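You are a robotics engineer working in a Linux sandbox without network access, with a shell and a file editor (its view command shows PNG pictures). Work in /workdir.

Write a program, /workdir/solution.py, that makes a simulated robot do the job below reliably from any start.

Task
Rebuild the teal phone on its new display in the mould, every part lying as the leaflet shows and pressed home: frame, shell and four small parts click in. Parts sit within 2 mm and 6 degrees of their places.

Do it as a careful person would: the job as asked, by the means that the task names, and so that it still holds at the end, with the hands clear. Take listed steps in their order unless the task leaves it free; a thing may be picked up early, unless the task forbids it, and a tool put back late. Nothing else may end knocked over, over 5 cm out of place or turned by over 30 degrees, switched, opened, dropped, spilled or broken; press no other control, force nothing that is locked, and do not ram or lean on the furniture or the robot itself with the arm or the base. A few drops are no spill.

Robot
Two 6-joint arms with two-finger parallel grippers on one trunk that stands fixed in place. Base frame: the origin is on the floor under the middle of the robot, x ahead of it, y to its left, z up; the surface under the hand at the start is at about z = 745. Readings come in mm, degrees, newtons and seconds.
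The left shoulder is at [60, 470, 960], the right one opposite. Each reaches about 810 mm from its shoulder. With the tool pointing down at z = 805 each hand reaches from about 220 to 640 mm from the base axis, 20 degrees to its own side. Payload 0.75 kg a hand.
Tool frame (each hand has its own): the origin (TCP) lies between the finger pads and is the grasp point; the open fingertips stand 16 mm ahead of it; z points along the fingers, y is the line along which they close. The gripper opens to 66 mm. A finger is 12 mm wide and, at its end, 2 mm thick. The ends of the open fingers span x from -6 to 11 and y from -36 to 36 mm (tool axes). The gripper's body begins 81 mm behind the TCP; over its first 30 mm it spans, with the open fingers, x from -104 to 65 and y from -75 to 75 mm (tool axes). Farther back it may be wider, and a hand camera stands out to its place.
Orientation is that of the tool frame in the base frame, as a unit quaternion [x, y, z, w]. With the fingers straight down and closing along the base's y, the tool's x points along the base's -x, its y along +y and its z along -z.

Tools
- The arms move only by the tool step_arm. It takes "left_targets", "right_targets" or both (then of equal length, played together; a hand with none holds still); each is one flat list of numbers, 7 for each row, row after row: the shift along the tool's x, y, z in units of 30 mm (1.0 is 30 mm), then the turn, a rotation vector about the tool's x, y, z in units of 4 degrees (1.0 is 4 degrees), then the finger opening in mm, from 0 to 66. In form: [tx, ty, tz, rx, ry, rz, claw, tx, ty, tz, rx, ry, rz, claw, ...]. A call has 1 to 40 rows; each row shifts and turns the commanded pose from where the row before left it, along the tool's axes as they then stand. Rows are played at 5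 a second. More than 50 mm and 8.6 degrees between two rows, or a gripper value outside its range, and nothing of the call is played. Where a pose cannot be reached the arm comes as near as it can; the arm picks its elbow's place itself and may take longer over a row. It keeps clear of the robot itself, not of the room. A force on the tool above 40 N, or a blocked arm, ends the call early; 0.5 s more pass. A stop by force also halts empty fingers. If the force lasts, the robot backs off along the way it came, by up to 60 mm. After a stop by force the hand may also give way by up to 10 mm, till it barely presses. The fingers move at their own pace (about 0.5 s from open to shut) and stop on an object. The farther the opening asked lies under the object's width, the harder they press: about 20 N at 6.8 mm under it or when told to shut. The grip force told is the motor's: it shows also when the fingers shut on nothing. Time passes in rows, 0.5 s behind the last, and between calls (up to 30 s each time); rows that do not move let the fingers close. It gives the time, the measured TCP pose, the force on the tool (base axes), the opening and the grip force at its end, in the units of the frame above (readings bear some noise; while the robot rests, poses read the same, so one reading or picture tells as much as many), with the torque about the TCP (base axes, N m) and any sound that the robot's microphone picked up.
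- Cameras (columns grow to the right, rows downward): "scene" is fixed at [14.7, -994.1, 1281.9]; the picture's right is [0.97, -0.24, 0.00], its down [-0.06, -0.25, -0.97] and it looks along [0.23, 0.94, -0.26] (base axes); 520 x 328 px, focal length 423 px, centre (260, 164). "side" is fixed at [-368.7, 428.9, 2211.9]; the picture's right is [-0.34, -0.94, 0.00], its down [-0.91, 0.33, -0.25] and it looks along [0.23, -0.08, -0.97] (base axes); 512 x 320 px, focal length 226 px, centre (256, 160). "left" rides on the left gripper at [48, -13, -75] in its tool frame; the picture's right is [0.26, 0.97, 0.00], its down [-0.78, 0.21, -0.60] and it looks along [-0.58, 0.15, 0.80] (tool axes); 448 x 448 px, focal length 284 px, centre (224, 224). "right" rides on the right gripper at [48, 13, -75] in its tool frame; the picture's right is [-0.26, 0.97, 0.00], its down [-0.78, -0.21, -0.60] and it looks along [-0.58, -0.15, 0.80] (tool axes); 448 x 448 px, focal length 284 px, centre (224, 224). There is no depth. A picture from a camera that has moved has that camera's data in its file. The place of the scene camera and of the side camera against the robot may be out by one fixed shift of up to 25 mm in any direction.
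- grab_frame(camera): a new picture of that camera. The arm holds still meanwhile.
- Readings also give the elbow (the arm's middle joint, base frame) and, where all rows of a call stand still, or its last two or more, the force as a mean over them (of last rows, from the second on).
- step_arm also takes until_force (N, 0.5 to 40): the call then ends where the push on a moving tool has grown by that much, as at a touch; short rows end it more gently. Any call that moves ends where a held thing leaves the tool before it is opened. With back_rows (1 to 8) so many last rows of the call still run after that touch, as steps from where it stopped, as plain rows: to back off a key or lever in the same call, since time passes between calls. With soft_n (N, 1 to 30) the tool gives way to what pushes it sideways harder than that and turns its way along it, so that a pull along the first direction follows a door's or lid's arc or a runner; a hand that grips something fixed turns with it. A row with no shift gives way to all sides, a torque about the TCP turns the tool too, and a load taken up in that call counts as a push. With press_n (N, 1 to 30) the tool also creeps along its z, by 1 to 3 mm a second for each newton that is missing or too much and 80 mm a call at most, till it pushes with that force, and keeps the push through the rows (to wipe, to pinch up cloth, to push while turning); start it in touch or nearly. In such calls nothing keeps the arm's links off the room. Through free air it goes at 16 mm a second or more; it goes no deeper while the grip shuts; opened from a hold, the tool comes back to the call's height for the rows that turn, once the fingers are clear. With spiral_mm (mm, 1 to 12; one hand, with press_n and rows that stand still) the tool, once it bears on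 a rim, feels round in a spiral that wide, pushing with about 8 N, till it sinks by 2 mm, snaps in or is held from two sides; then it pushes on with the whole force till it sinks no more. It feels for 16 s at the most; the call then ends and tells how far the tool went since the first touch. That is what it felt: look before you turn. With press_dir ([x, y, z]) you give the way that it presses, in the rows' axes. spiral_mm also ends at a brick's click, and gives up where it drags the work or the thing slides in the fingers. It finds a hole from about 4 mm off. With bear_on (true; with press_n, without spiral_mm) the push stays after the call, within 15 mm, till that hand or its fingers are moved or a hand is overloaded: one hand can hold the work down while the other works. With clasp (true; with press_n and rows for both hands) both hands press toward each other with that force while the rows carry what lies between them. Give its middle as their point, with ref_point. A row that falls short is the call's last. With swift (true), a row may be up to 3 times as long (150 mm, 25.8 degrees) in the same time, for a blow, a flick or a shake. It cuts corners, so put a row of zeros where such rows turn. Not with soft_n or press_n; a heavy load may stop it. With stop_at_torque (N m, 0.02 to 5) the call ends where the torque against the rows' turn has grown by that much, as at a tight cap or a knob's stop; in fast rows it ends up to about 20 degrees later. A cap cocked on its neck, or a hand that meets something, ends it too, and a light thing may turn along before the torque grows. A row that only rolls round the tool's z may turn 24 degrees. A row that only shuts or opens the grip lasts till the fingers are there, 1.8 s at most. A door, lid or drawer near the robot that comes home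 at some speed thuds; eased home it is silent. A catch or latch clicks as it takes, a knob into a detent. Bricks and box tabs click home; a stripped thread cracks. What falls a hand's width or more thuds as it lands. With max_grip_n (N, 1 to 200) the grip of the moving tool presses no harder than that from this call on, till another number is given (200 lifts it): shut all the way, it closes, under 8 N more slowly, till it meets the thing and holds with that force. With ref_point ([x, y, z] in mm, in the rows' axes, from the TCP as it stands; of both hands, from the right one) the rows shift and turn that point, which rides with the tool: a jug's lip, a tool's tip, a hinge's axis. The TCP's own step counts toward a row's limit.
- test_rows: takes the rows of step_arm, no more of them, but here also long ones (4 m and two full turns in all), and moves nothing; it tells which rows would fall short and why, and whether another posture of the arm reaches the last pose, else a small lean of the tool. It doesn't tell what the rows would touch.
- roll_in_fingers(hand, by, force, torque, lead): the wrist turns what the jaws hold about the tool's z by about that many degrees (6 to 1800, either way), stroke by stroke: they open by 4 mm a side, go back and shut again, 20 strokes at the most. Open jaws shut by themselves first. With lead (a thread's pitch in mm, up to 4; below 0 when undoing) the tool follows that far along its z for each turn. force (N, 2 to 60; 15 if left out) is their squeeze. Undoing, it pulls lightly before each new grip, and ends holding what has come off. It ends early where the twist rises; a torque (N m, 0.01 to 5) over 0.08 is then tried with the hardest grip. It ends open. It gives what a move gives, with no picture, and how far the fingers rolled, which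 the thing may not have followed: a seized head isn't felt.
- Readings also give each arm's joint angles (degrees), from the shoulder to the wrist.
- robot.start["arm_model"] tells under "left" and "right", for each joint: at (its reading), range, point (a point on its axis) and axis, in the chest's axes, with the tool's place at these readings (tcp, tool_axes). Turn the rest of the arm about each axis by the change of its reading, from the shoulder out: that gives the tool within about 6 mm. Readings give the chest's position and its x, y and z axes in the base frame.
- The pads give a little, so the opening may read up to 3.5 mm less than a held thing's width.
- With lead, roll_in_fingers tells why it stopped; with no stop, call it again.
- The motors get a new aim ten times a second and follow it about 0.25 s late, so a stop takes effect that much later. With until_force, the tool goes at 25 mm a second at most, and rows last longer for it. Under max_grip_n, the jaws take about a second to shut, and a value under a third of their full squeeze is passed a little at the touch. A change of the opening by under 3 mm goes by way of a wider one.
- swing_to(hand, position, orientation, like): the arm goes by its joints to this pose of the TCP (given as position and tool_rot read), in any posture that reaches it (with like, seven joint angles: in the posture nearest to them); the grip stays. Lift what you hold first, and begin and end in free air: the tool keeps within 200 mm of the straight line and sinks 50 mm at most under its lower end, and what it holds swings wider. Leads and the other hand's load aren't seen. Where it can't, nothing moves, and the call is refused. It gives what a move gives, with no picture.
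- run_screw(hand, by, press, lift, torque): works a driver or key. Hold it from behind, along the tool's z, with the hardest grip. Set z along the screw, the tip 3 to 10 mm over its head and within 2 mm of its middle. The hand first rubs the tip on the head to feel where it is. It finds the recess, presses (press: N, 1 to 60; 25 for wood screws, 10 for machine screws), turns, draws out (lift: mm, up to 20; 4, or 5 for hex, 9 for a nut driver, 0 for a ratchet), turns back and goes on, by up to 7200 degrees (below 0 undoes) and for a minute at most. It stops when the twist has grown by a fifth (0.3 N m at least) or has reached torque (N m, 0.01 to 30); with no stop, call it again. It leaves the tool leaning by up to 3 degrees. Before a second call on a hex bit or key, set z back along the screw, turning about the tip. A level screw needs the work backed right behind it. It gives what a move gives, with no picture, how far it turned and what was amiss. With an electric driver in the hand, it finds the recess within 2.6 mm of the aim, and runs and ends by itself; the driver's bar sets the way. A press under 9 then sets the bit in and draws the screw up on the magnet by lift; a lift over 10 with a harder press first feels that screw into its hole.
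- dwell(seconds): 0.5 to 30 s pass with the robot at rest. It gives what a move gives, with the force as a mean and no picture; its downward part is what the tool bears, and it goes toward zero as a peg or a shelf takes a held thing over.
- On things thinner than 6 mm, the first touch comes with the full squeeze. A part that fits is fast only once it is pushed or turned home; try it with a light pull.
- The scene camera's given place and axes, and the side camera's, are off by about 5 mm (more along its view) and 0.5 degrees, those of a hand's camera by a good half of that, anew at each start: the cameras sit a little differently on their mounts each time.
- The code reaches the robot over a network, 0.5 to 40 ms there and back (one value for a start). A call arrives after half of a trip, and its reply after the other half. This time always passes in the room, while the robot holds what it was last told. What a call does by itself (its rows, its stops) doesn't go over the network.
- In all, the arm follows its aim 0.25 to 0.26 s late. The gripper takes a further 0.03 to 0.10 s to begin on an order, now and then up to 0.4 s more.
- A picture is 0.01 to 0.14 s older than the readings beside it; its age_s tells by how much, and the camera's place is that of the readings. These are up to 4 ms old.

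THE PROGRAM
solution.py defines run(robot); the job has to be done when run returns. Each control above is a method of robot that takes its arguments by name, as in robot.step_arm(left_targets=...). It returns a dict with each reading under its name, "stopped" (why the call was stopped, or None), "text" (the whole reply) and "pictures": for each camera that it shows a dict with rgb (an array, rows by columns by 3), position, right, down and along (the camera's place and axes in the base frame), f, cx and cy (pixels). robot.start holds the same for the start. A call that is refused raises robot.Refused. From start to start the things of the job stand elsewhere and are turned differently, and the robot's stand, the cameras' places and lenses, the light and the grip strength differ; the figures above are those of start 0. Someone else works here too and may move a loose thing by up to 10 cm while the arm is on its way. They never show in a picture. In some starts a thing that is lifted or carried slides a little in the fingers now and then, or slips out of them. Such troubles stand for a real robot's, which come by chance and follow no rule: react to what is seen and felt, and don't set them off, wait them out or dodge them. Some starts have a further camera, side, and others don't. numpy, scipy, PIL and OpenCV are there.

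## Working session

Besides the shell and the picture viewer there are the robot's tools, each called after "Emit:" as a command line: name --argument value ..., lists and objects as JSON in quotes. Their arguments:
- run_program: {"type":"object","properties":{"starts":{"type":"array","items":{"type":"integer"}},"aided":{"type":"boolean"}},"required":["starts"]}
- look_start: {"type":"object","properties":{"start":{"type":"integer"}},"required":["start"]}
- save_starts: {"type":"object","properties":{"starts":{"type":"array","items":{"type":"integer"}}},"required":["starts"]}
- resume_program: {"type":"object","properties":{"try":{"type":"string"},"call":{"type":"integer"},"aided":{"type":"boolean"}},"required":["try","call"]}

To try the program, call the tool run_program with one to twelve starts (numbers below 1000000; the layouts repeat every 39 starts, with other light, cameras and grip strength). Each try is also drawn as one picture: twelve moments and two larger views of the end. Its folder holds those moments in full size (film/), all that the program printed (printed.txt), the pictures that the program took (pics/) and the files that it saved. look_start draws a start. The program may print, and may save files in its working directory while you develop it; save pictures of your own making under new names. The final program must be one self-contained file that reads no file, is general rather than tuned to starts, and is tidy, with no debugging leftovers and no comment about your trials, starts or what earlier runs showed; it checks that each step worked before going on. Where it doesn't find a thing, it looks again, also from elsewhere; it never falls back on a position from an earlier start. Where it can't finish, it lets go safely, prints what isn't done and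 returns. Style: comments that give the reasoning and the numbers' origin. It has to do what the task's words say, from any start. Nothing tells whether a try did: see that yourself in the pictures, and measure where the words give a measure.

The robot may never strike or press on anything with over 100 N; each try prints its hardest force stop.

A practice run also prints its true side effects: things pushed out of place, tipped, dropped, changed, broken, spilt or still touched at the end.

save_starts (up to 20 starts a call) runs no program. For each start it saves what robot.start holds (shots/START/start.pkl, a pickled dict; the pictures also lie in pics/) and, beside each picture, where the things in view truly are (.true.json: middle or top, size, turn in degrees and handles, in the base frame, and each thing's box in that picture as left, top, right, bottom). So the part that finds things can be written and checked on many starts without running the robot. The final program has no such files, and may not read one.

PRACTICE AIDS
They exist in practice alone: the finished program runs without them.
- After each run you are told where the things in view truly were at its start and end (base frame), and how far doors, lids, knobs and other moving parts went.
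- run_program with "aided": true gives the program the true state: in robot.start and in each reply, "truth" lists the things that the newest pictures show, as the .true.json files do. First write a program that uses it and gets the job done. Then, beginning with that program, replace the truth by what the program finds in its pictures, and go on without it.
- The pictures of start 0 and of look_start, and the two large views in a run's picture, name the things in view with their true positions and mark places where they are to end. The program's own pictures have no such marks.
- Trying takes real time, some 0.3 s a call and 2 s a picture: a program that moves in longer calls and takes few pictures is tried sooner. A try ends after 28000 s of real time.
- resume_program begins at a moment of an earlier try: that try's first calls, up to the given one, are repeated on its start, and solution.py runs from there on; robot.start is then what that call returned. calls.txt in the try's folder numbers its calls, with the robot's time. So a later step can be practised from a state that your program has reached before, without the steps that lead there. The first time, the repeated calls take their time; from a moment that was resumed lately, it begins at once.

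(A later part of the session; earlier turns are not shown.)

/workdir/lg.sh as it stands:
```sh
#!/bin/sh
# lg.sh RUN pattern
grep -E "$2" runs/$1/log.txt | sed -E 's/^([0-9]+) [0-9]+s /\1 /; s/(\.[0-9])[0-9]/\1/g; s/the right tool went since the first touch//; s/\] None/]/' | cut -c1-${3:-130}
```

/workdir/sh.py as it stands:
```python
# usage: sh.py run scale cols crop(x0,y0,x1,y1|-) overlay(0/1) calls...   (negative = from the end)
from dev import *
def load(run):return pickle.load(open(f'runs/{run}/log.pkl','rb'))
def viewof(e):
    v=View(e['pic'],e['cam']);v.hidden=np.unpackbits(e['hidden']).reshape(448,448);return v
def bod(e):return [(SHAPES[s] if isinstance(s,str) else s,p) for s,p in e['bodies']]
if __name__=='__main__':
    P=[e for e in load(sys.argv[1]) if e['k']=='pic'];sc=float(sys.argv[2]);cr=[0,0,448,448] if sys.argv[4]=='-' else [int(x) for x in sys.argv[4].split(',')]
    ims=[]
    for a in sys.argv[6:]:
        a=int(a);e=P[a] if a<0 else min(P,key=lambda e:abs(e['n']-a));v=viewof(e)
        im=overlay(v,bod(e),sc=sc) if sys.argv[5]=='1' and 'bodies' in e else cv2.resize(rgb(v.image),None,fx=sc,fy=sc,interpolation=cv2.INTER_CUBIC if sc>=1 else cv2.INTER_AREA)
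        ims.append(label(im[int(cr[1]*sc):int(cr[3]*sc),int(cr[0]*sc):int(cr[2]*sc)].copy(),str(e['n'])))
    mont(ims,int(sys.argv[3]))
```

```bash
cd /workdir; for s in 0 2; do echo == $s; ./lg.sh 027_start$s "at part|gripped|at lead|down|coax|push|relaxed|seen|INSPECT|AGAIN|TROUBLE|STUCK|touch|press|TEXT|risen" | tail -n 70; done
```

```text
== 0
255 gripped -0.4 [-0.7 0.0 0.5 -0.0 0.4 0.0]
257 risen [1.5 1.1 26.7]
270 at lead ear [-0.6 0.0 1.8] 3.6
270 down [-0.6 0.0 1.8] 3.6
271   coax [-0.7 0.1 1.7] 6.5
272   coax [-0.7 0.0 1.7] 4.3
273   coax [-0.8 0.6 1.6] 6.6
274   coax [-0.7 0.6 1.6] 6.3
275   coax [-0.7 0.9 1.6] 3.4
276   coax [-0.3 1.5 1.5] 5.1
277   coax [0.0 1.8 1.2] 5.1
278   push [0.1 1.9 1.3] 7.3
279 relaxed [0.0 1.8 1.4] -1.0
280 seen [0.1 0.9 1.9]
291 at lead ear [-0.3 2.0 3.6] 2.6
291 down [-0.3 2.0 3.6] 2.6
292   coax [-0.2 1.7 2.9] 3.8
293   coax [-0.3 1.1 3.1] 1.3
294   coax [-0.3 1.0 3.3] 1.7
295   coax [-0.3 0.9 3.2] 2.3
296   coax [-0.5 0.1 3.4] 0.2
297   coax [-0.5 -0.2 3.0] 5.3
298   coax [-0.4 -0.9 2.9] 2.7
299   push [-0.2 -1.3 2.8] 3.4
300 relaxed [-0.5 -1.3 3.0] -2.9
301 seen [-0.5 -0.8 3.3]
315 at lead ear [-0.1 1.1 2.9] 4.6
315 down [-0.1 1.1 2.9] 4.6
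316   coax [-0.2 1.0 2.9] 4.8
317   coax [-0.3 0.4 3.1] 1.6
318   coax [-0.5 0.1 3.0] 2.6
319   coax [-0.5 0.1 2.8] 3.7
320   coax [-0.5 0.1 2.9] 2.9
321   coax [0.2 -1.7 3.3] 0.8
322   coax [-0.4 -4.9 3.3] -0.4
323   push [-0.3 -5.0 3.3] 1.4
324 relaxed [-0.4 -4.9 3.2] -3.8
325 seen [-0.4 -5.2 3.1]
335 at lead ear [-0.3 2.5 5.3] 4.7
335 down [-0.3 2.5 5.3] 4.7
336   coax [-0.3 2.5 5.3] 3.1
337   coax [-0.3 2.5 5.3] 2.1
338   coax [0.1 2.5 5.3] 2.0
339   push [0.2 2.5 5.2] 3.8
340 relaxed [1.0 2.1 5.5] -2.9
341 seen [0.6 1.0 3.2]
345 risen [0.7 1.4 22.3]
349 INSPECT ear 0.7 [0.1 1.3 0.6 6.4 2.0 -0.6] 1.4 1.5
349 AGAIN ear
360 at part ear [0.9 -0.1 0.4 0.0 0.2 -0.2] -0.3
362 gripped -0.2 [1.5 0.0 -0.9 0.0 -6.7 0.0]
365 risen [0.6 1.0 27.2]
375 at lead ear [0.6 0.1 1.0] 1.2
377 down [0.1 0.1 0.8] 3.6
378   coax [-0.0 0.1 0.7] 4.5
379   coax [-0.3 0.0 0.7] 3.8
380   coax [-0.3 0.0 0.7] 7.9
381   coax [-0.2 0.0 0.7] 4.3
382   push [-0.2 0.0 0.7] 5.1
383 relaxed [-0.2 0.0 0.8] -1.3
384 seen [0.3 -0.2 1.5]
388 risen [-0.5 0.4 20.3]
392 INSPECT ear 0.9 [-0.4 -0.3 -0.2 -0.6 5.5 2.0] 0.7 0.1
394 TROUBLE main the module rest is not where it was
401 TROUBLE main the module rest is not where it was
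408 TROUBLE main the module rest is not where it was
415 TROUBLE main the module rest is not where it was
422 TROUBLE main the module rest is not where it was
429 TROUBLE main the module rest is not where it was
430 STUCK Stuck('the main board could not be fitted')
== 2
142 TEXT ['heard: snap']
142   push [0.0 0.0 0.6] 10.8
143 relaxed [-0.2 0.3 0.9] -0.9
144 seen [-0.6 0.1 0.5]
149 risen [0.5 -0.0 21.1]
153 INSPECT frame 0.8 [-0.7 0.6 -0.5 0.2 -0.1 -0.0] 0.7 -0.3
170 at part vib [2.1 -0.5 0.7 0.5 -0.1 -0.1] -0.7
172 gripped -0.9 [-2.2 -0.0 -0.8 0.0 0.1 0.0]
174 risen [2.1 2.0 29.2]
185 at lead vib [0.0 -0.1 0.3] 0.6
187 down [-0.1 -0.1 0.0] 2.8
188   push [-0.4 0.0 -0.0] 11.1
189 relaxed [-0.3 -0.0 0.1] -1.5
190 seen [-0.0 -0.5 0.0]
194 risen [0.2 1.0 21.0]
198 INSPECT vib 0.9 [-0.3 -0.1 -0.6 -0.5 2.3 0.0] 0.3 -0.4
212 at part selfie [-0.5 0.7 0.2 1.3 -0.5 -0.2] -0.3
214 gripped -1.1 [1.0 0.0 -0.2 0.0 0.7 0.0]
216 risen [2.4 1.2 27.0]
226 at lead selfie [-0.4 0.3 2.3] 3.1
226 down [-0.4 0.3 2.3] 3.1
227   coax [-0.4 0.3 2.2] 2.0
228   coax [-0.6 0.5 1.8] 7.1
229   coax [-0.9 0.3 1.7] 5.7
230   coax [-1.0 0.2 1.7] 2.8
231   coax [-1.3 -0.0 1.3] 2.3
232   coax [-1.5 -0.1 1.3] 3.2
233   coax [-1.9 -0.1 1.4] 6.2
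234   push [-1.9 -0.1 1.4] 6.4
235 relaxed [-1.6 -0.1 1.5] 0.0
236 seen [-1.8 0.1 2.0]
248 at lead selfie [-0.3 0.8 2.4] 4.4
248 down [-0.3 0.8 2.4] 4.4
249   coax [-0.4 0.8 2.3] 4.6
250   coax [-0.5 0.9 2.4] 8.5
251   coax [-0.4 0.8 2.4] 7.4
252   coax [-0.5 0.9 2.3] 6.2
253   coax [-0.5 0.8 2.4] 4.2
254   coax [-0.6 0.8 2.3] 8.6
255   coax [-0.6 0.8 2.3] 8.2
256   push [-0.6 0.7 2.3] 6.1
257 relaxed [-0.4 0.7 2.5] -0.7
258 seen [-0.3 0.6 2.4]
269 at lead selfie [-0.9 0.9 3.6] 3.3
269 down [-0.9 0.9 3.6] 3.3
270   coax [-1.0 0.9 3.5] 3.9
271   coax [-1.0 0.8 3.6] 2.3
272   coax [-0.9 0.7 3.6] 1.6
273   coax [-0.8 0.5 3.6] 3.5
274   coax [1.2 -1.5 4.1] -0.9
275   coax [1.0 -2.0 3.7] 3.0
276   coax [0.9 -1.9 3.7] 4.3
277   push [0.6 -1.5 3.5] 3.2
278 relaxed [0.7 -1.5 3.9] -1.0
279 seen [1.0 -1.8 2.5]
293 at lead selfie [-0.7 0.9 5.2] 5.9
293 down [-0.7 0.9 5.2] 5.9
294   coax [-0.7 0.9 5.2] 5.7
295   coax [-0.9 0.9 5.3] 9.0
296   coax [-0.9 0.9 5.3] 5.9
297   coax [-0.9 1.0 5.3] 8.2
298   coax [-0.9 1.0 5.3] 4.7
299   coax [-1.0 0.9 5.3] 9.2
300   coax [-1.2 0.8 5.0] 7.0
301   push [-1.3 0.7 5.0] 7.7
302 relaxed [-1.1 0.9 5.2] -0.8
303 seen [-0.9 0.2 4.3]
306 risen [-0.0 0.7 20.0]
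310 TROUBLE selfie it is not in its place
319 STUCK Stuck('the selfie camera was not found')
```

```bash
cd /workdir; for s in 12 29 31; do echo == $s; ./lg.sh 027_start$s "at part|gripped|at lead|down|coax|push|relaxed|seen|INSPECT|AGAIN|TROUBLE|STUCK|touch|press|TEXT|risen|slid|now" | tail -n 16; done
```

```text
== 12
33 slide modules 0 0.5 29.9
35 slid [-7.2 7.8 -2.2 -0.4 -1.6 -0.5] [6.8 4.3 9.0] 29.6
43 now modules [443.3 -270.9 744.7] -88.5 [0.0 0.1 -0.3 3.7 -0.4 0.7]
57 slide mould 0 -1.2 43.9
59 slid [6.0 19.9 1.7 -1.0 -0.5 -1.7] [-0.4 9.1 4.8] 43.9
60 slid [5.9 19.6 1.6 -1.0 -0.5 -1.7] [9.9 -0.6 5.6] 43.9
61 slid [-0.2 3.5 1.7 -1.1 -0.5 -2.7] [10.9 -3.1 6.2] 43.9
69 now mould [289.9 -45.0 745.7] -87.4 [0.0 -0.0 -0.2 -0.6 0.7 -1.0]
85 at part display [-0.1 -0.3 0.7 -0.8 -0.9 0.3] -0.6
87 gripped -0.3 [-0.3 0.0 -0.8 0.0 0.8 0.0]
89 risen [2.4 -1.0 27.2]
90 TEXT ['stopped in row 12 (left hand): the held thing left the tool; the commanded pose is now the measured one'] stopped in row
90 TROUBLE display it slipped from the fingers
99 STUCK Stuck('the display was not found')
== 29
85 at part display [-0.5 -0.6 0.7 -0.7 0.2 -0.2] -0.8
87 gripped -0.6 [1.1 0.0 -0.8 0.0 -0.3 0.0]
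89 risen [3.2 -0.3 28.6]
98 at lead display [-0.1 0.0 4.1] -0.8
101 down [-0.1 -0.0 0.6] 3.2
102   push [0.5 0.3 -0.1] 6.8
103 relaxed [-0.1 0.3 0.1] -3.9
104 seen [-0.2 -0.0 0.0]
108 risen [0.6 -1.8 19.3]
112 INSPECT display 0.7 [0.3 -0.0 -0.0 0.2 0.1 -0.0] 0.3 0.3
123 at part frame [-0.5 -0.3 -0.1 0.1 -0.2 0.2] 0.0
125 gripped -0.5 [0.4 0.0 -0.7 0.0 0.5 0.0]
128 risen [2.1 -0.3 27.3]
129 TEXT ['stopped in row 12 (left hand): the held thing left the tool; the commanded pose is now the measured one'] stopped in ro
129 TROUBLE frame it slipped from the fingers
138 STUCK Stuck('the mid frame was not found')
== 31
34 slide modules 0 0.4 29.7
36 slid [-6.3 9.0 -0.0 -0.8 -1.4 -0.6] [5.7 5.3 6.9] 29.6
44 now modules [445.9 -271.7 744.2] -90.3 [0.0 0.0 0.1 -0.0 1.2 -3.0]
58 slide mould 0 -1.9 43.8
60 slid [8.3 21.1 0.5 -0.9 -0.1 -0.8] [3.1 6.1 6.6] 43.8
61 slid [-6.6 -11.8 1.0 -0.6 -0.2 0.0] [-0.4 4.0 5.6] 43.8
62 slid [-6.5 -11.8 1.0 -0.4 -0.5 0.1] [1.0 -6.4 5.5] 43.7
72 now mould [273.2 -52.1 744.3] -90.4 [0.0 0.2 -0.9 -5.0 1.0 -3.0]
86 at part display [-0.8 -0.8 1.3 0.0 -0.1 -0.0] -0.1
88 gripped -0.7 [0.7 0.0 -1.2 0.0 0.1 0.0]
90 risen [0.2 -0.4 26.9]
91 TEXT ['stopped in row 17 (left hand): the held thing left the tool; the commanded pose is now the measured one'] stopped in row
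91 TROUBLE display it slipped from the fingers
100 STUCK Stuck('the display was not found')
```

```bash
cd /workdir; grep -n "fingers(0" src_v1/*.py x7.py; grep -n "travel" src_v1/h_job.py x7.py | head -20; for r in runs/02[0-7]_start*; do echo $r $(grep -c "left the tool" $r/log.txt 2>/dev/null); done; tail -n 12 runs/027_start12/calls.txt | cut -c1-200
```

```text
src_v1/h_job.py:74:            hand.fingers(0, 200)
src_v1/h_job.py:115:        hand.fingers(0, 8)
src_v1/h_job.py:38:        hand.travel(pose((330, -420 * hand.mirror, 950), DOWN))
src_v1/h_job.py:66:        hand.travel(hand.above(tool(start, lean), 40))
src_v1/h_job.py:108:        hand.travel(hand.above(goal(), 32), TABLE + 45)
src_v1/h_job.py:144:        hand.travel(hand.above(goal(step.lead), 32), TABLE + 45, 25)
src_v1/h_job.py:170:        hand.travel(hand.above(gripping(hand.place['mould'] @ self.seat(step), step.yaw), 60), TABLE + 80)
x7.py:12:        H.travel(gripping(H.place['mould']@flat(x,0,25),yaw,h),TABLE+60);J.bench.watch(H,'mould');LOG[-2 if LOG[-1]['k']=='log' else -1]['tag']='survey'
x7.py:32:    hand.travel(hand.above(goal(step.lead), 32), TABLE + 45, 25)
runs/020_start2 0
runs/021_start2 0
runs/022_start0
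runs/022_start12
runs/022_start2
runs/023_start0 0
runs/023_start2 0
runs/024_start2 0
runs/025_start0 0
runs/025_start2 0
runs/026_start0 0
runs/026_start12 0
runs/026_start2 0
runs/027_start0 0
runs/027_start12 1
runs/027_start2 0
runs/027_start26 0
runs/027_start29 1
runs/027_start31 1
88 100.2 s swing_to
89 101.0 s swing_to
90 103.9 s step_arm
91 104.7 s swing_to
92 107.2 s step_arm
93 107.3 s grab_frame
94 108.8 s step_arm
95 108.9 s grab_frame
96 110.2 s step_arm
97 110.3 s grab_frame
98 112.0 s step_arm
99 112.0 s grab_frame
```

View /workdir/runs/027_start12/film.png

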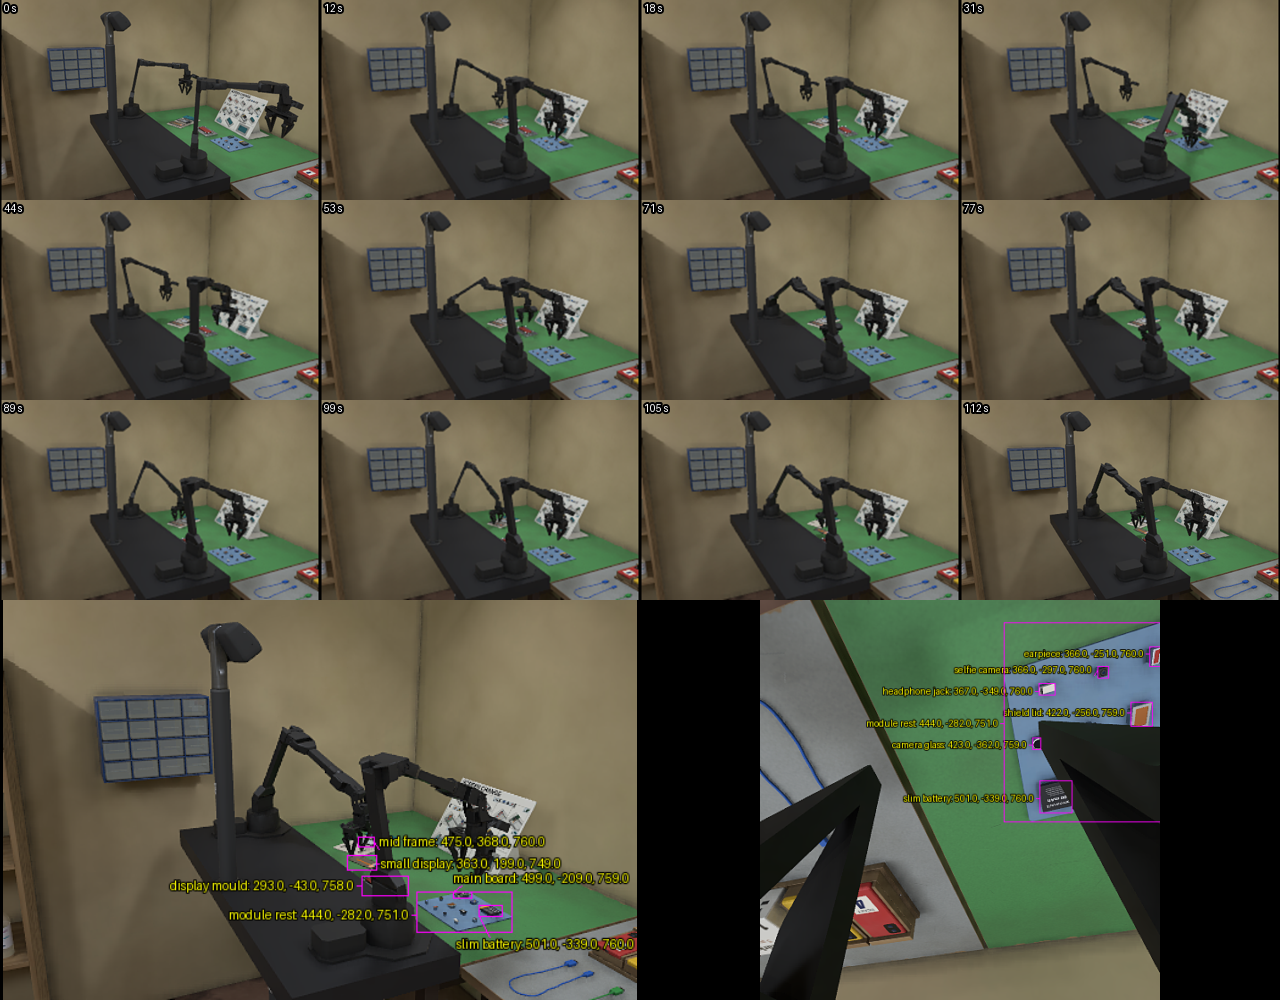

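```bash
cd /workdir; python3 sh.py 027_start12 0.7 4 - 0 93 95 97 99; cp v/a.png v/a1.png; python3 sh.py 027_start29 0.7 4 - 0 132 134 136 138; cp v/a.png v/a2.png; python3 sh.py 027_start31 0.7 4 - 0 94 96 98 100; cp v/a.png v/a3.png; python3 -c "
import cv2,numpy as np
cv2.imwrite('v/a.png',np.vstack([cv2.imread(f'v/a{k}.png') for k in (1,2,3)]))"; ./lg.sh 026_start12 "gripped|TROUBLE|STUCK|Trouble" | head -20; for s in 26 29 31 37; do ls -d runs/*_start$s; done; grep -l "left the tool" runs/*/log.txt runs/*/printed.txt 2>/dev/null
```

```text
86 gripped -0.2 [0.5 0.0 -0.0 0.3 0.2 0.0]
131 gripped -0.5 [0.7 -0.2 0.3 -0.7 0.0 0.0]
211 gripped -1.2 [-0.2 0.0 0.5 0.5 -0.1 -0.1]
267 gripped -0.6 [-0.2 0.1 0.0 0.4 -0.1 0.0]
323 gripped -0.2 [0.2 -0.1 0.0 -0.2 -0.1 0.1]
381 gripped -0.6 [0.5 0.0 -1.1 0.2 -0.1 -0.0]
439 gripped -0.1 [-0.9 0.2 0.5 1.0 -0.4 0.1]
493 gripped -1.2 [1.4 -0.0 1.0 -0.3 -0.9 0.6]
509 TROUBLE Trouble('stopped in row 2 (right hand): it sank and bears again, or is held from two sides; the commanded pose is now 
runs/015_start26
runs/016_start26
runs/027_start26
runs/009_start29
runs/013_start29
runs/017_start29
runs/027_start29
runs/007_start31
runs/008_start31
runs/011_start31
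runs/012_start31
runs/013_start31
runs/014_start31
runs/027_start31
runs/009_start37
runs/013_start37
runs/016_start26/log.txt
runs/017_start29/log.txt
runs/027_start12/log.txt
runs/027_start29/log.txt
runs/027_start31/log.txt
```

View /workdir/v/a.png

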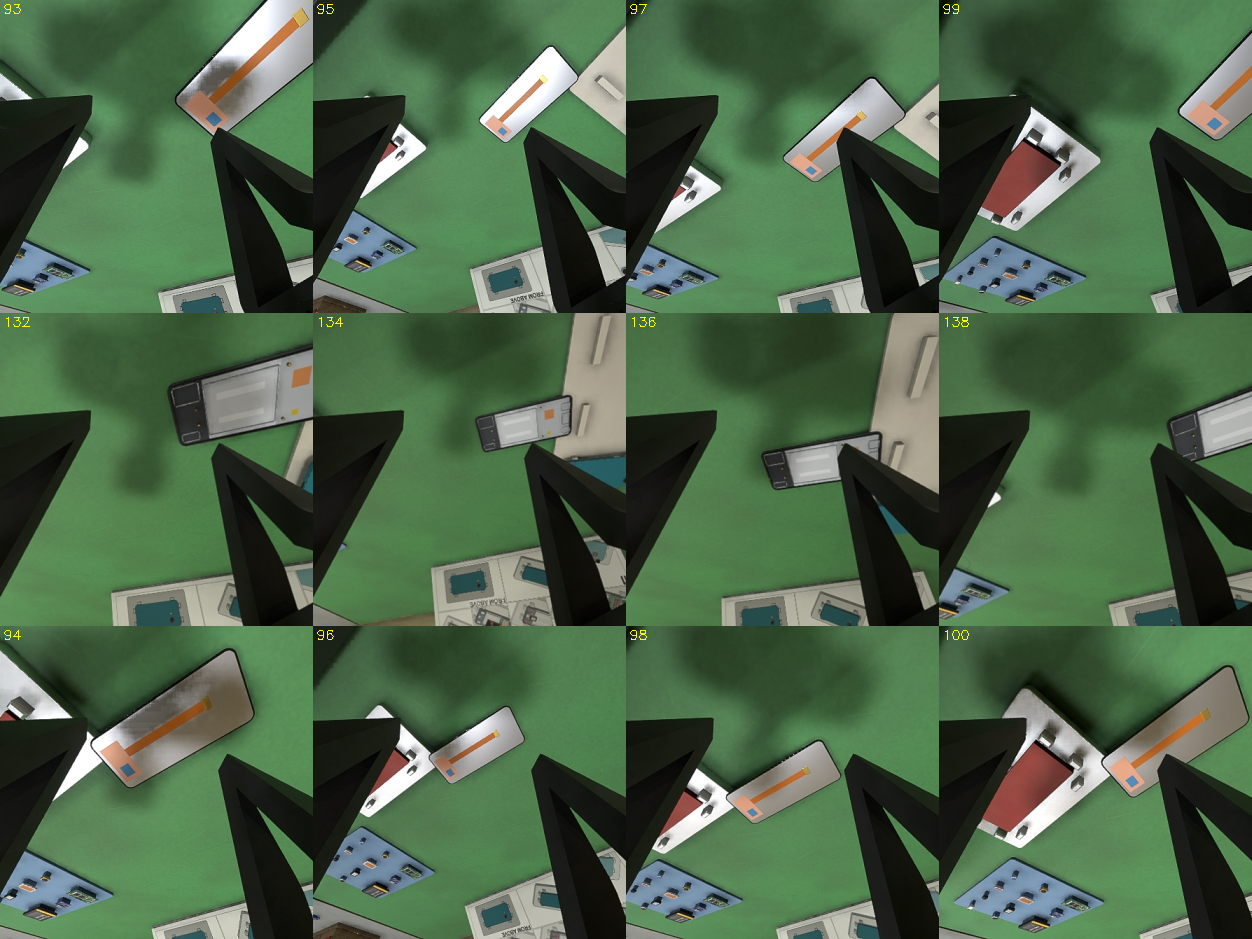

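```bash
cd /workdir; cat > t.py <<'E'
from sh import *
for r in ['027_start12','027_start29','027_start31','027_start0','026_start12']:
    L=load(r);A=[e for e in L if e['k']=='arm']
    print(r)
    for i,e in enumerate(A):
        if i>3 and e['grip']==0 and e['op']>40 and A[i-1]['grip']>0 and e['n']>70 and e['n']<140:
            for f in A[i:i+7]:print('  ',f['n'],round(f['t'],1),f['op'],f['ff'],np.round(f['tool'][:3,3]),np.round(f['F'],1))
E
python3 t.py; grep -B3 "left the tool" runs/016_start26/log.txt runs/017_start29/log.txt | cut -c1-220
```

```text
027_start12
   86 99.2 58.7 6.1 [390. 330. 772.] [ 2.2 -0.9 -0.8]
   88 100.2 58.7 5.6 [392. 330. 778.] [ 3.5 -2.5 -3.8]
   89 101.0 58.7 6.0 [392. 330. 799.] [ 0.5 -0.4 -4.4]
   90 103.9 42.4 0.0 [343. 114. 816.] [ 5.  -5.6 -2.1]
   91 104.7 30.6 0.1 [338. 119. 817.] [-1.9  1.5 -2.7]
   92 107.2 65.7 0.0 [329. 126. 832.] [-0.1 -1.4  2.5]
   94 108.8 65.7 0.0 [279. 163. 929.] [ 3.7 -5.  -1.7]
027_start29
   86 99.1 58.4 9.1 [336. 432. 773.] [ 0.9  1.  -0.7]
   88 100.1 58.4 8.7 [338. 432. 777.] [ 1.3  0.3 -6.3]
   89 101.0 58.4 8.6 [339. 432. 802.] [ 0.8  0.5 -4.7]
   90 105.9 58.4 9.3 [297. -52. 824.] [-6.  11.7 -0.5]
   92 107.0 58.4 9.0 [298. -53. 810.] [ 0.8 -1.8  2.6]
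   93 107.7 58.4 9.0 [292. -49. 795.] [ 1.1 -4.9  1.1]
   95 108.8 58.4 9.1 [291. -50. 794.] [ 2.2 -2.8  1.6]
   124 140.6 58.5 9.6 [423. 408. 775.] [-0.2 -0.4  0.7]
   126 141.6 58.5 9.6 [423. 408. 777.] [ 1.1 -0.9 -4.9]
   127 142.3 58.5 9.5 [425. 407. 781.] [ 5.7 -0.9 -4.2]
   128 143.1 58.5 9.5 [425. 407. 801.] [-0.2  0.2 -5.3]
   129 145.9 41.5 0.1 [373. 217. 818.] [ 6.5 -4.6 -1.4]
   130 146.7 29.5 0.0 [368. 222. 818.] [ 0.4  0.1 -4.2]
   131 150.0 65.6 0.0 [359. 224. 836.] [ 0.4 -0.4  2.7]
027_start31
   87 101.7 58.3 5.7 [464. 379. 773.] [ 3.2 -0.7  0. ]
   89 102.6 58.3 6.1 [465. 379. 779.] [ 6.  -0.6 -3.9]
   90 103.4 58.3 5.8 [464. 379. 800.] [ 0.  -0.9 -3.8]
   91 107.2 47.9 0.0 [338.  75. 818.] [ 6.1 -6.9 -2.9]
   92 108.0 37.6 0.1 [335.  80. 819.] [-1.1  0.7 -2.2]
   93 110.7 65.7 0.0 [321.  92. 841.] [ 1.5 -0.8  2.3]
   95 112.3 65.7 0.0 [275. 130. 937.] [ 3.8 -6.7 -1.3]
027_start0
   86 97.1 58.6 7.1 [418. 298. 773.] [ 1.3 -1.7 -0.6]
   88 98.0 58.6 7.7 [419. 298. 777.] [ 5.3 -2.6 -4. ]
   89 98.8 58.6 7.4 [419. 297. 799.] [-0.2  0.1 -5.2]
   90 103.0 58.6 7.7 [289. -58. 829.] [-5.6 12.2 -0.9]
   92 104.0 58.6 7.5 [290. -57. 810.] [ 0.2 -1.1  2.4]
   93 104.8 58.6 7.3 [290. -53. 799.] [ 0.5 -2.7  2.5]
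   95 105.9 58.6 7.4 [288. -52. 795.] [ 1.3 -2.8  2.4]
   126 138.4 58.5 7.1 [507. 300. 773.] [-1.3  0.8 -0.8]
   128 139.3 58.5 7.1 [507. 299. 776.] [ 2.1 -1.8 -5.1]
   129 140.1 58.5 7.8 [507. 299. 778.] [ 2.9 -1.9 -5.2]
   130 140.8 58.5 6.7 [508. 299. 802.] [-0.3 -0.3 -4.7]
   131 145.2 58.5 6.9 [293. -59. 832.] [-5.2 12.2  0.1]
   133 146.2 58.5 7.6 [291. -55. 813.] [ 0.6 -2.2  2.4]
   134 147.0 58.5 6.8 [286. -53. 799.] [ 0.1 -2.3  1.4]
026_start12
   85 100.1 58.5 6.2 [390. 331. 773.] [-0.4  0.   0. ]
   87 101.2 58.5 6.2 [390. 331. 774.] [ 0.  -0.1 -2. ]
   88 102.0 58.5 5.4 [391. 331. 781.] [ 2.2 -1.2 -3.9]
   89 102.8 58.5 6.2 [390. 331. 801.] [ 0.9  0.5 -4.3]
   90 107.1 58.5 5.5 [304. -49. 829.] [-4.7 11.9 -0.4]
   92 108.1 58.5 5.8 [304. -49. 812.] [ 0.5 -0.9  1.4]
   93 108.9 58.5 5.9 [299. -47. 801.] [ 0.4 -1.1  2. ]
   130 139.9 58.7 5.2 [474. 363. 773.] [ 0.9 -0.3  0. ]
   132 141.1 58.7 5.7 [473. 364. 773.] [-0.5  0.1 -3.2]
   133 141.9 58.7 5.2 [472. 364. 778.] [-0.4 -0.7 -3.8]
   134 142.7 58.7 5.7 [473. 364. 800.] [ 0.8 -0.6 -4.8]
   135 147.5 58.7 5.8 [305. -51. 834.] [-5.1 11.4  0.3]
   137 148.6 58.7 5.6 [301. -49. 812.] [-1.9  4.5  1.4]
   138 149.4 58.7 5.3 [302. -49. 805.] [ 1.2 -1.6  2. ]
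runs/016_start26/log.txt-88 103s fix panels 9 0.73 321 [-0.99 -0.52 -0.44 0.24 -0.58 0.02] sd [0.03 0.04 0.05 0.05 0.06 0.03]
runs/016_start26/log.txt-88 103s measure display 0.73 252 [0.02 -0.05 -0.02 -0.01 -0.00 -0.04]
runs/016_start26/log.txt-88 103s gripped 0.00 [-1.11 0.12 1.51 0.70 -0.35 -0.06]
runs/016_start26/log.txt:90 106s TEXT ['stopped in row 4 (left hand): the held thing left the tool; the commanded pose is now the measured one'] stopped in row 4 (left hand): the held thing left the tool; the commanded p
--
runs/017_start29/log.txt-129 142s measure frame 0.89 342 [0.00 0.00 0.00 0.00 -0.00 -0.00]
runs/017_start29/log.txt-129 142s gripped -0.90 [0.05 -0.10 0.41 -0.08 -0.20 0.27]
runs/017_start29/log.txt-130 144s risen [-2.45 0.80 19.6]
runs/017_start29/log.txt:131 148s TEXT ['stopped in row 13 (left hand): the held thing left the tool; the commanded pose is now the measured one'] stopped in row 13 (left hand): the held thing left the tool; the commande
```

```bash
cd /workdir; for s in 0 2 29; do echo == $s; ./lg.sh 027_start$s "at part|gripped|measure (display|frame)" | head -n 22; done; echo; ./lg.sh 026_start12 "at part|gripped|measure (display|frame)" | head -n 20; ./lg.sh 017_start29 "at part|gripped|measure (display|frame)" | head -n 20
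```

```text
== 0
73 measure display 0.8 282 [0.1 -0.0 0.0 0.0 -0.0 -0.0]
76 measure display 0.7 276 [-0.0 0.0 0.0 0.0 -0.0 0.0]
85 at part display [0.0 -1.0 0.4 -1.2 -0.6 0.2] -0.2
87 gripped -0.4 [-0.4 0.0 -0.3 0.0 0.4 0.0]
91 measure display 0.8 299 [-0.4 0.0 -0.0 -0.9 0.0 0.2]
94 measure display 0.9 324 [-0.0 0.0 0.1 -0.3 0.0 -0.0]
106 measure display 0.8 304 [-0.1 -0.0 1.2 0.3 0.1 -0.0]
114 measure display 0.7 633 [0.4 0.1 0.2 0.4 0.0 0.2]
116 measure frame 0.9 330 [0.0 -0.0 -0.0 -0.0 0.0 0.0]
119 measure frame 0.8 322 [-0.0 -0.0 -0.0 -0.0 -0.0 -0.0]
125 at part frame [0.9 -2.2 0.0 0.2 0.3 0.1] -0.2
127 gripped -0.5 [-0.9 0.0 -0.0 0.0 -0.2 0.0]
132 measure frame 0.8 314 [0.0 0.0 0.0 0.1 -0.1 0.0]
135 measure frame 0.8 302 [-0.0 -0.0 0.0 -0.1 0.0 0.0]
147 measure frame 0.8 298 [-0.3 0.0 0.0 0.0 -0.0 -0.1]
155 measure frame 0.8 690 [-0.4 -0.2 -0.3 0.1 -0.2 -0.3]
171 at part vib [0.0 0.0 0.1 -0.2 0.1 -0.0] -0.0
173 gripped -0.9 [0.2 0.0 -0.1 0.0 0.0 0.0]
212 at part selfie [-0.7 -0.2 -0.1 1.6 -0.8 0.6] -0.0
214 gripped -0.5 [0.7 0.0 -0.0 0.0 0.6 0.0]
253 at part ear [-0.0 0.2 -0.2 -0.2 -0.6 0.0] 0.3
255 gripped -0.4 [-0.7 0.0 0.5 -0.0 0.4 0.0]
== 2
73 measure display 0.8 310 [0.2 -0.0 0.0 0.0 0.0 -0.0]
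76 measure display 0.8 313 [-0.0 0.0 0.0 0.0 -0.0 0.0]
82 at part display [-0.6 0.0 -0.0 0.1 0.0 0.2] 0.1
84 gripped -0.4 [-0.4 0.0 0.1 0.0 -0.3 0.0]
88 measure display 0.9 325 [0.2 0.1 0.1 0.2 0.0 0.1]
91 measure display 0.9 327 [0.0 0.0 0.0 -0.2 -0.0 -0.0]
102 measure display 0.9 317 [-0.1 0.0 1.4 0.3 0.3 -0.1]
110 measure display 0.7 603 [0.2 -0.2 0.1 0.3 -0.1 -0.0]
112 measure frame 0.9 336 [-0.1 -0.1 -0.0 -0.0 0.0 -0.0]
115 measure frame 0.9 345 [-0.0 -0.0 -0.0 -0.0 0.0 0.0]
122 at part frame [-0.9 -1.3 0.2 -0.0 -0.1 0.0] -0.2
124 gripped -0.4 [1.5 0.0 -0.2 0.0 0.2 0.0]
129 measure frame 0.9 320 [-0.0 0.1 0.0 -0.1 -0.0 0.0]
132 measure frame 0.8 311 [0.0 0.0 -0.0 -0.2 -0.0 -0.0]
144 measure frame 0.8 306 [-0.1 0.0 0.0 -0.2 -0.2 -0.0]
153 measure frame 0.8 684 [-0.7 0.6 -0.5 0.2 -0.1 -0.0]
170 at part vib [2.1 -0.5 0.7 0.5 -0.1 -0.1] -0.7
172 gripped -0.9 [-2.2 -0.0 -0.8 0.0 0.1 0.0]
212 at part selfie [-0.5 0.7 0.2 1.3 -0.5 -0.2] -0.3
214 gripped -1.1 [1.0 0.0 -0.2 0.0 0.7 0.0]
== 29
74 measure display 0.9 351 [0.1 -0.0 0.0 0.0 -0.0 -0.0]
77 measure display 0.9 347 [-0.0 0.0 0.0 0.0 0.0 0.0]
85 at part display [-0.5 -0.6 0.7 -0.7 0.2 -0.2] -0.8
87 gripped -0.6 [1.1 0.0 -0.8 0.0 -0.3 0.0]
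91 measure display 0.8 300 [-0.5 0.0 0.1 -0.4 0.0 0.3]
94 measure display 0.9 307 [-0.1 0.0 -2.2 -0.3 -0.3 -0.1]
104 measure display 0.8 305 [0.0 0.0 0.5 0.3 0.4 -0.1]
112 measure display 0.7 594 [0.3 -0.0 -0.0 0.2 0.1 -0.0]
114 measure frame 0.9 347 [-0.1 -0.2 -0.0 -0.0 0.0 -0.0]
117 measure frame 0.9 360 [-0.0 0.0 -0.0 -0.0 0.0 0.0]
123 at part frame [-0.5 -0.3 -0.1 0.1 -0.2 0.2] 0.0
125 gripped -0.5 [0.4 0.0 -0.7 0.0 0.5 0.0]

75 measure display 0.9 311 [0.0 -0.0 0.0 -0.0 -0.0 -0.0]
78 measure display 0.8 311 [0.0 -0.0 0.0 -0.0 0.0 -0.0]
84 at part display [0.4 -0.1 -0.2 0.3 0.3 -0.0]
86 measure display 0.8 306 [0.0 -0.0 0.0 -0.0 0.0 -0.0]
86 gripped -0.2 [0.5 0.0 -0.0 0.3 0.2 0.0]
91 measure display 0.7 262 [-0.1 -0.0 0.0 -0.3 -0.0 0.0]
94 measure display 0.7 265 [-0.0 0.0 0.0 -0.0 -0.0 -0.0]
107 measure display 0.8 282 [-0.0 -0.0 0.2 -0.1 -0.0 -0.0]
113 measure display 0.7 259 [0.4 0.0 0.0 0.0 -0.0 0.1]
113 measure display 0.7 263 [-0.4 -0.0 0.1 0.1 -0.3 -0.0]
119 measure frame 0.9 335 [0.0 -0.0 -0.0 0.0 -0.0 -0.0]
122 measure frame 0.9 336 [0.0 -0.0 -0.0 0.0 -0.0 -0.0]
129 at part frame [0.4 0.0 0.1 -0.4 0.0 0.0]
131 measure frame 0.8 332 [0.0 -0.0 0.0 0.0 -0.0 -0.0]
131 gripped -0.5 [0.7 -0.2 0.3 -0.7 0.0 0.0]
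136 measure frame 0.8 345 [-0.0 -0.0 0.1 0.0 -0.2 -0.0]
139 measure frame 0.8 330 [-0.0 -0.0 0.0 -0.1 -0.0 -0.0]
152 measure frame 0.8 334 [-0.1 0.0 0.1 -0.0 -0.3 -0.2]
158 measure frame 0.7 304 [0.0 -0.0 0.0 0.0 -0.0 -0.0]
158 measure frame 0.8 318 [-0.0 -0.0 0.4 -0.5 -0.3 -0.0]
79 measure display 0.9 346 [-0.0 -0.0 0.0 0.0 -0.0 0.0]
82 measure display 0.9 339 [-0.0 0.0 0.0 -0.0 -0.0 -0.0]
90 at part display [-0.5 -0.3 0.1 0.2 -0.2 -0.0]
92 measure display 0.8 309 [0.0 -0.0 -0.0 -0.0 -0.0 -0.0]
92 gripped -0.3 [0.1 0.1 0.3 0.4 -0.3 0.1]
95 measure display 0.7 275 [-0.1 0.0 -0.1 -0.2 -0.0 -0.0]
98 measure display 0.9 321 [0.0 0.0 -0.0 -0.1 0.0 0.0]
105 measure display 0.8 304 [0.0 0.0 0.0 -0.1 0.0 -0.0]
110 measure display 0.8 301 [-0.0 0.0 0.0 0.0 0.0 0.0]
112 measure display 0.8 317 [0.1 0.0 0.0 0.0 -0.0 -0.0]
112 measure display 0.9 327 [-0.2 -0.0 0.2 0.3 -0.0 0.0]
115 measure display 0.7 273 [0.6 0.0 0.0 0.0 0.0 -0.0]
115 measure display 0.7 286 [-0.5 -0.0 0.4 0.4 -0.2 0.0]
117 measure frame 0.9 363 [-0.0 -0.0 -0.0 -0.0 0.0 0.0]
120 measure frame 0.9 346 [-0.0 -0.0 -0.0 -0.0 0.0 -0.0]
127 at part frame [-0.8 0.4 0.0 0.2 -0.1 0.2]
129 measure frame 0.8 342 [0.0 0.0 0.0 0.0 -0.0 -0.0]
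129 gripped -0.9 [0.0 -0.1 0.4 -0.0 -0.2 0.2]
132 measure frame 0.1 47 [-1.0 -0.5 -0.0 0.0 -0.0 -1.1]
135 measure frame 0.1 32 [-1.3 -0.7 0.1 -0.3 7.8 -1.8]
```

```bash
cd /workdir; ./lg.sh 027_start2 "." | awk '$1>=200 && $1<=260' | cut -c1-120 | grep -v coax; python3 sh.py 027_start2 3 4 170,130,280,250 0 213 218 221 236 241 258 279 303
```

```text
200 fix modules 9 0.9 321 [0.5 0.4 0.1 0.0 0.0 -0.0] sd [0.0 0.0 0.0 0.0 0.0 0.0]
200 measure selfie 0.8 30 [-0.0 0.0 -0.0 0.0 -0.0 -0.2]
203 fix modules 9 0.9 301 [0.4 0.1 -0.2 0.2 0.0 -0.1] sd [0.0 0.0 0.0 0.0 0.0 0.0]
203 measure selfie 0.8 30 [0.0 0.0 -0.0 -0.0 -0.0 -0.0]
212 at part selfie [-0.5 0.7 0.2 1.3 -0.5 -0.2] -0.3
214 fix modules 9 0.9 156 [0.0 -0.0 -0.2 0.0 0.1 -0.0] sd [0.0 0.0 0.0 0.0 0.0 0.0]
214 gripped -1.1 [1.0 0.0 -0.2 0.0 0.7 0.0]
216 risen [2.4 1.2 27.0]
218 fix mould 5 0.8 230 [-0.1 -0.1 0.1 0.0 -0.1 -0.1] sd [0.0 0.1 0.0 0.1 0.0 0.0]
218 measure selfie 0.4 8 [-0.3 0.0 0.0 -0.0 0.0 -0.0]
218 measure selfie 0.4 8 [-0.2 0.0 0.2 -0.0 1.3 -0.0]
221 fix mould 9 0.9 221 [0.4 -0.1 -0.1 -0.0 -0.3 0.0] sd [0.0 0.0 0.0 0.1 0.0 0.0]
221 measure selfie 0.4 8 [-0.3 -0.0 0.0 -0.0 0.0 -0.0]
221 measure selfie 0.5 10 [0.0 -0.0 1.2 0.0 10.6 0.0]
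226 at lead selfie [-0.4 0.3 2.3] 3.1
226 down [-0.4 0.3 2.3] 3.1
234   push [-1.9 -0.1 1.4] 6.4
235 relaxed [-1.6 -0.1 1.5] 0.0
236 fix mould 9 0.8 199 [0.0 0.0 -0.5 -0.2 -0.3 -0.0] sd [0.0 0.0 0.0 0.1 0.0 0.0]
236 measure selfie 0.6 12 [-0.3 -0.0 -0.0 0.0 -0.2 0.0]
236 seen [-1.8 0.1 2.0]
239 fix mould 5 0.8 234 [-0.3 -0.1 0.1 -0.0 -0.4 0.0] sd [0.0 0.0 0.0 0.1 0.0 0.0]
239 measure selfie 0.4 9 [0.0 -0.0 -0.0 0.0 -0.3 -0.0]
239 measure selfie 0.6 11 [0.1 -0.0 -0.5 0.0 -7.4 0.0]
242 fix mould 9 0.9 231 [-0.0 -0.0 -0.2 -0.0 -0.4 -0.0] sd [0.0 0.0 0.0 0.1 0.0 0.0]
242 measure selfie 0.4 9 [-0.0 0.0 0.0 -0.0 -0.0 0.0]
242 measure selfie 0.6 12 [0.2 -0.0 0.9 0.0 10.0 -0.0]
248 at lead selfie [-0.3 0.8 2.4] 4.4
248 down [-0.3 0.8 2.4] 4.4
256   push [-0.6 0.7 2.3] 6.1
257 relaxed [-0.4 0.7 2.5] -0.7
258 fix mould 9 0.9 224 [0.2 0.1 -0.0 -0.1 -0.3 0.0] sd [0.0 0.0 0.0 0.1 0.0 0.0]
258 measure selfie 0.4 8 [-0.1 -0.0 -0.0 0.0 -0.0 0.0]
258 measure selfie 0.4 8 [-1.4 -0.0 0.1 0.0 6.1 0.0]
258 seen [-0.3 0.6 2.4]
```

View /workdir/v/a.png

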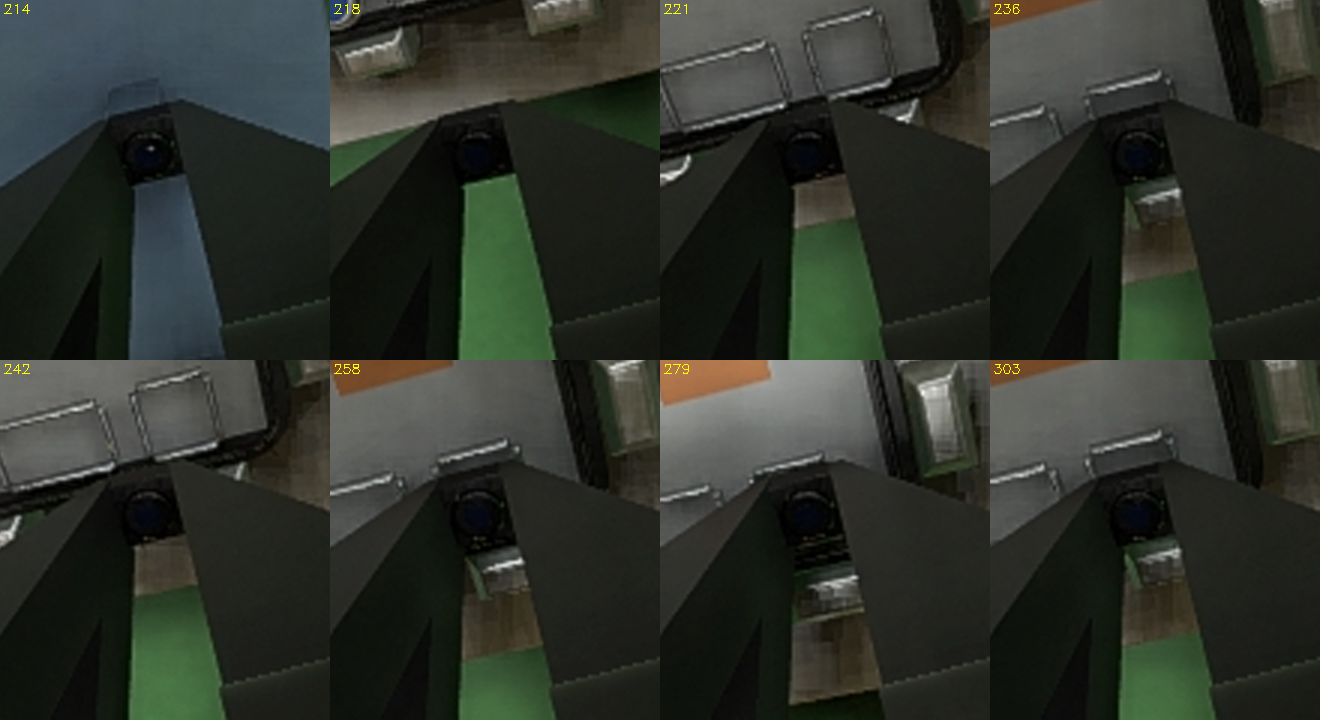

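```bash
cd /workdir; ./lg.sh 027_start0 "." | awk '$1>=174 && $1<=302' | grep -E "measure|at lead|down|relaxed|seen|INSP" | cut -c1-120; ./lg.sh 027_start0 "." | awk '$1>=392 && $1<=402' | cut -c1-100; python3 sh.py 027_start0 3 4 170,130,280,250 0 255 259 262 280 301 325 341 384; cp v/a.png v/a1.png;  python3 sh.py 027_start0 1.4 2 - 1 394 399; python3 -c "
import cv2,numpy as np
a,b=cv2.imread('v/a1.png'),cv2.imread('v/a.png')
b=cv2.copyMakeBorder(b,0,0,0,max(0,a.shape[1]-b.shape[1]),0)[:,:a.shape[1]]
cv2.imwrite('v/a.png',np.vstack([a,b]))"
```

```text
178 measure vib 0.6 15 [0.1 0.0 -0.0 -0.0 0.2 -0.0]
181 measure vib 0.8 19 [0.0 0.0 0.0 -0.0 0.3 0.0]
186 at lead vib [0.7 -0.0 1.1] -0.6
188 down [0.5 -0.0 -0.0] 2.5
190 relaxed [-0.0 0.0 -0.0] -1.2
191 measure vib 0.9 20 [-0.4 0.0 0.0 -0.0 -0.4 -0.0]
191 seen [-0.0 0.0 0.0]
199 measure vib 0.8 71 [-0.2 -0.0 -0.6 0.0 5.7 0.0]
199 INSPECT vib 0.8 [-0.2 -0.0 -0.6 0.0 5.7 0.0] 0.2 -0.1
201 measure selfie 0.6 25 [0.1 0.1 -0.0 0.0 -0.0 -0.0]
204 measure selfie 0.5 19 [-0.0 -0.0 -0.0 -0.0 -0.0 1.0]
218 measure selfie 0.5 11 [-0.1 -0.0 0.0 0.0 -0.1 -0.0]
221 measure selfie 0.4 9 [-0.1 0.0 0.0 -0.0 -0.0 -0.0]
221 measure selfie 0.5 10 [0.0 0.0 0.3 -0.0 -1.1 -0.0]
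227 at lead selfie [-0.0 -0.4 0.1] 0.1
230 down [-0.4 -0.3 -0.3] 5.1
232 relaxed [0.1 -0.5 -0.0] -1.8
233 measure selfie 0.2 6 [-0.2 0.0 0.0 -0.0 -0.1 0.0]
233 measure selfie 0.2 5 [-0.1 0.0 0.4 -0.0 1.0 0.0]
233 seen [0.3 -0.3 0.2]
241 measure selfie 0.6 43 [0.7 -0.4 -1.2 0.7 -8.0 -0.5]
241 INSPECT selfie 0.6 [0.7 -0.4 -1.2 0.7 -8.0 -0.5] 0.7 -0.5
243 measure ear 1.0 58 [-0.0 0.3 -0.0 -0.0 0.0 -0.1]
246 measure ear 1.0 58 [-0.0 0.0 -0.0 -0.0 0.0 -0.1]
259 measure ear 0.4 11 [0.0 0.0 0.0 -0.1 0.0 0.0]
259 measure ear 0.5 14 [0.0 0.3 1.4 8.4 0.0 0.0]
262 measure ear 0.4 12 [0.0 0.1 0.0 0.4 0.0 0.0]
262 measure ear 0.5 15 [0.0 0.2 0.5 5.7 -0.0 0.0]
270 at lead ear [-0.6 0.0 1.8] 3.6
270 down [-0.6 0.0 1.8] 3.6
279 relaxed [0.0 1.8 1.4] -1.0
280 measure ear 0.4 11 [0.0 -0.0 0.0 0.0 0.0 0.0]
280 measure ear 0.3 9 [-0.0 -0.5 0.9 4.6 -0.0 0.0]
280 seen [0.1 0.9 1.9]
283 measure ear 0.3 10 [0.0 -0.0 0.0 0.0 0.0 0.0]
283 measure ear 0.4 12 [-0.0 0.3 2.1 9.8 -0.0 -0.0]
286 measure ear 0.3 10 [0.0 -0.0 0.0 -0.1 0.0 0.0]
286 measure ear 0.4 12 [-0.0 -0.4 1.5 5.9 -0.0 -0.0]
291 at lead ear [-0.3 2.0 3.6] 2.6
291 down [-0.3 2.0 3.6] 2.6
300 relaxed [-0.5 -1.3 3.0] -2.9
301 measure ear 0.5 15 [0.0 -0.4 0.0 0.0 0.0 0.0]
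301 seen [-0.5 -0.8 3.3]
392 fix mould 5 0.7 360 [0.1 -0.2 -0.2 0.2 0.2 -0.3] sd [0.0 0.0 0.1 0.1 0.0 0.0]
392 phone 0.8 [0.0 -0.0 -0.0 0.0 -0.0 -0.1]
392 measure ear 0.9 107 [-0.4 -0.3 -0.2 -0.6 5.5 2.0]
392 INSPECT ear 0.9 [-0.4 -0.3 -0.2 -0.6 5.5 2.0] 0.7 0.1
394 fix modules 9 0.2 6 [-0.3 -0.4 -0.0 -0.0 0.0 -0.0] sd [0.2 0.1 0.4 0.1 0.1 0.2]
394 TROUBLE main the module rest is not where it was
397 sight modules 0.7 [427.0 -269.7 745.0] -84.0
397 fix modules 16 0.9 1171 [3.9 -6.1 -0.2 -0.0 0.2 3.6] sd [0.2 0.3 0.1 0.0 0.0 0.0]
399 fix modules 5 0.9 1153 [-0.1 -0.0 -0.0 -0.0 0.2 0.0] sd [0.1 0.1 0.0 0.0 0.0 0.0]
401 fix modules 9 0.4 21 [-0.1 0.0 -0.0 -0.0 0.0 0.0] sd [0.1 0.0 0.3 0.1 0.1 0.1]
401 TROUBLE main the module rest is not where it was
```

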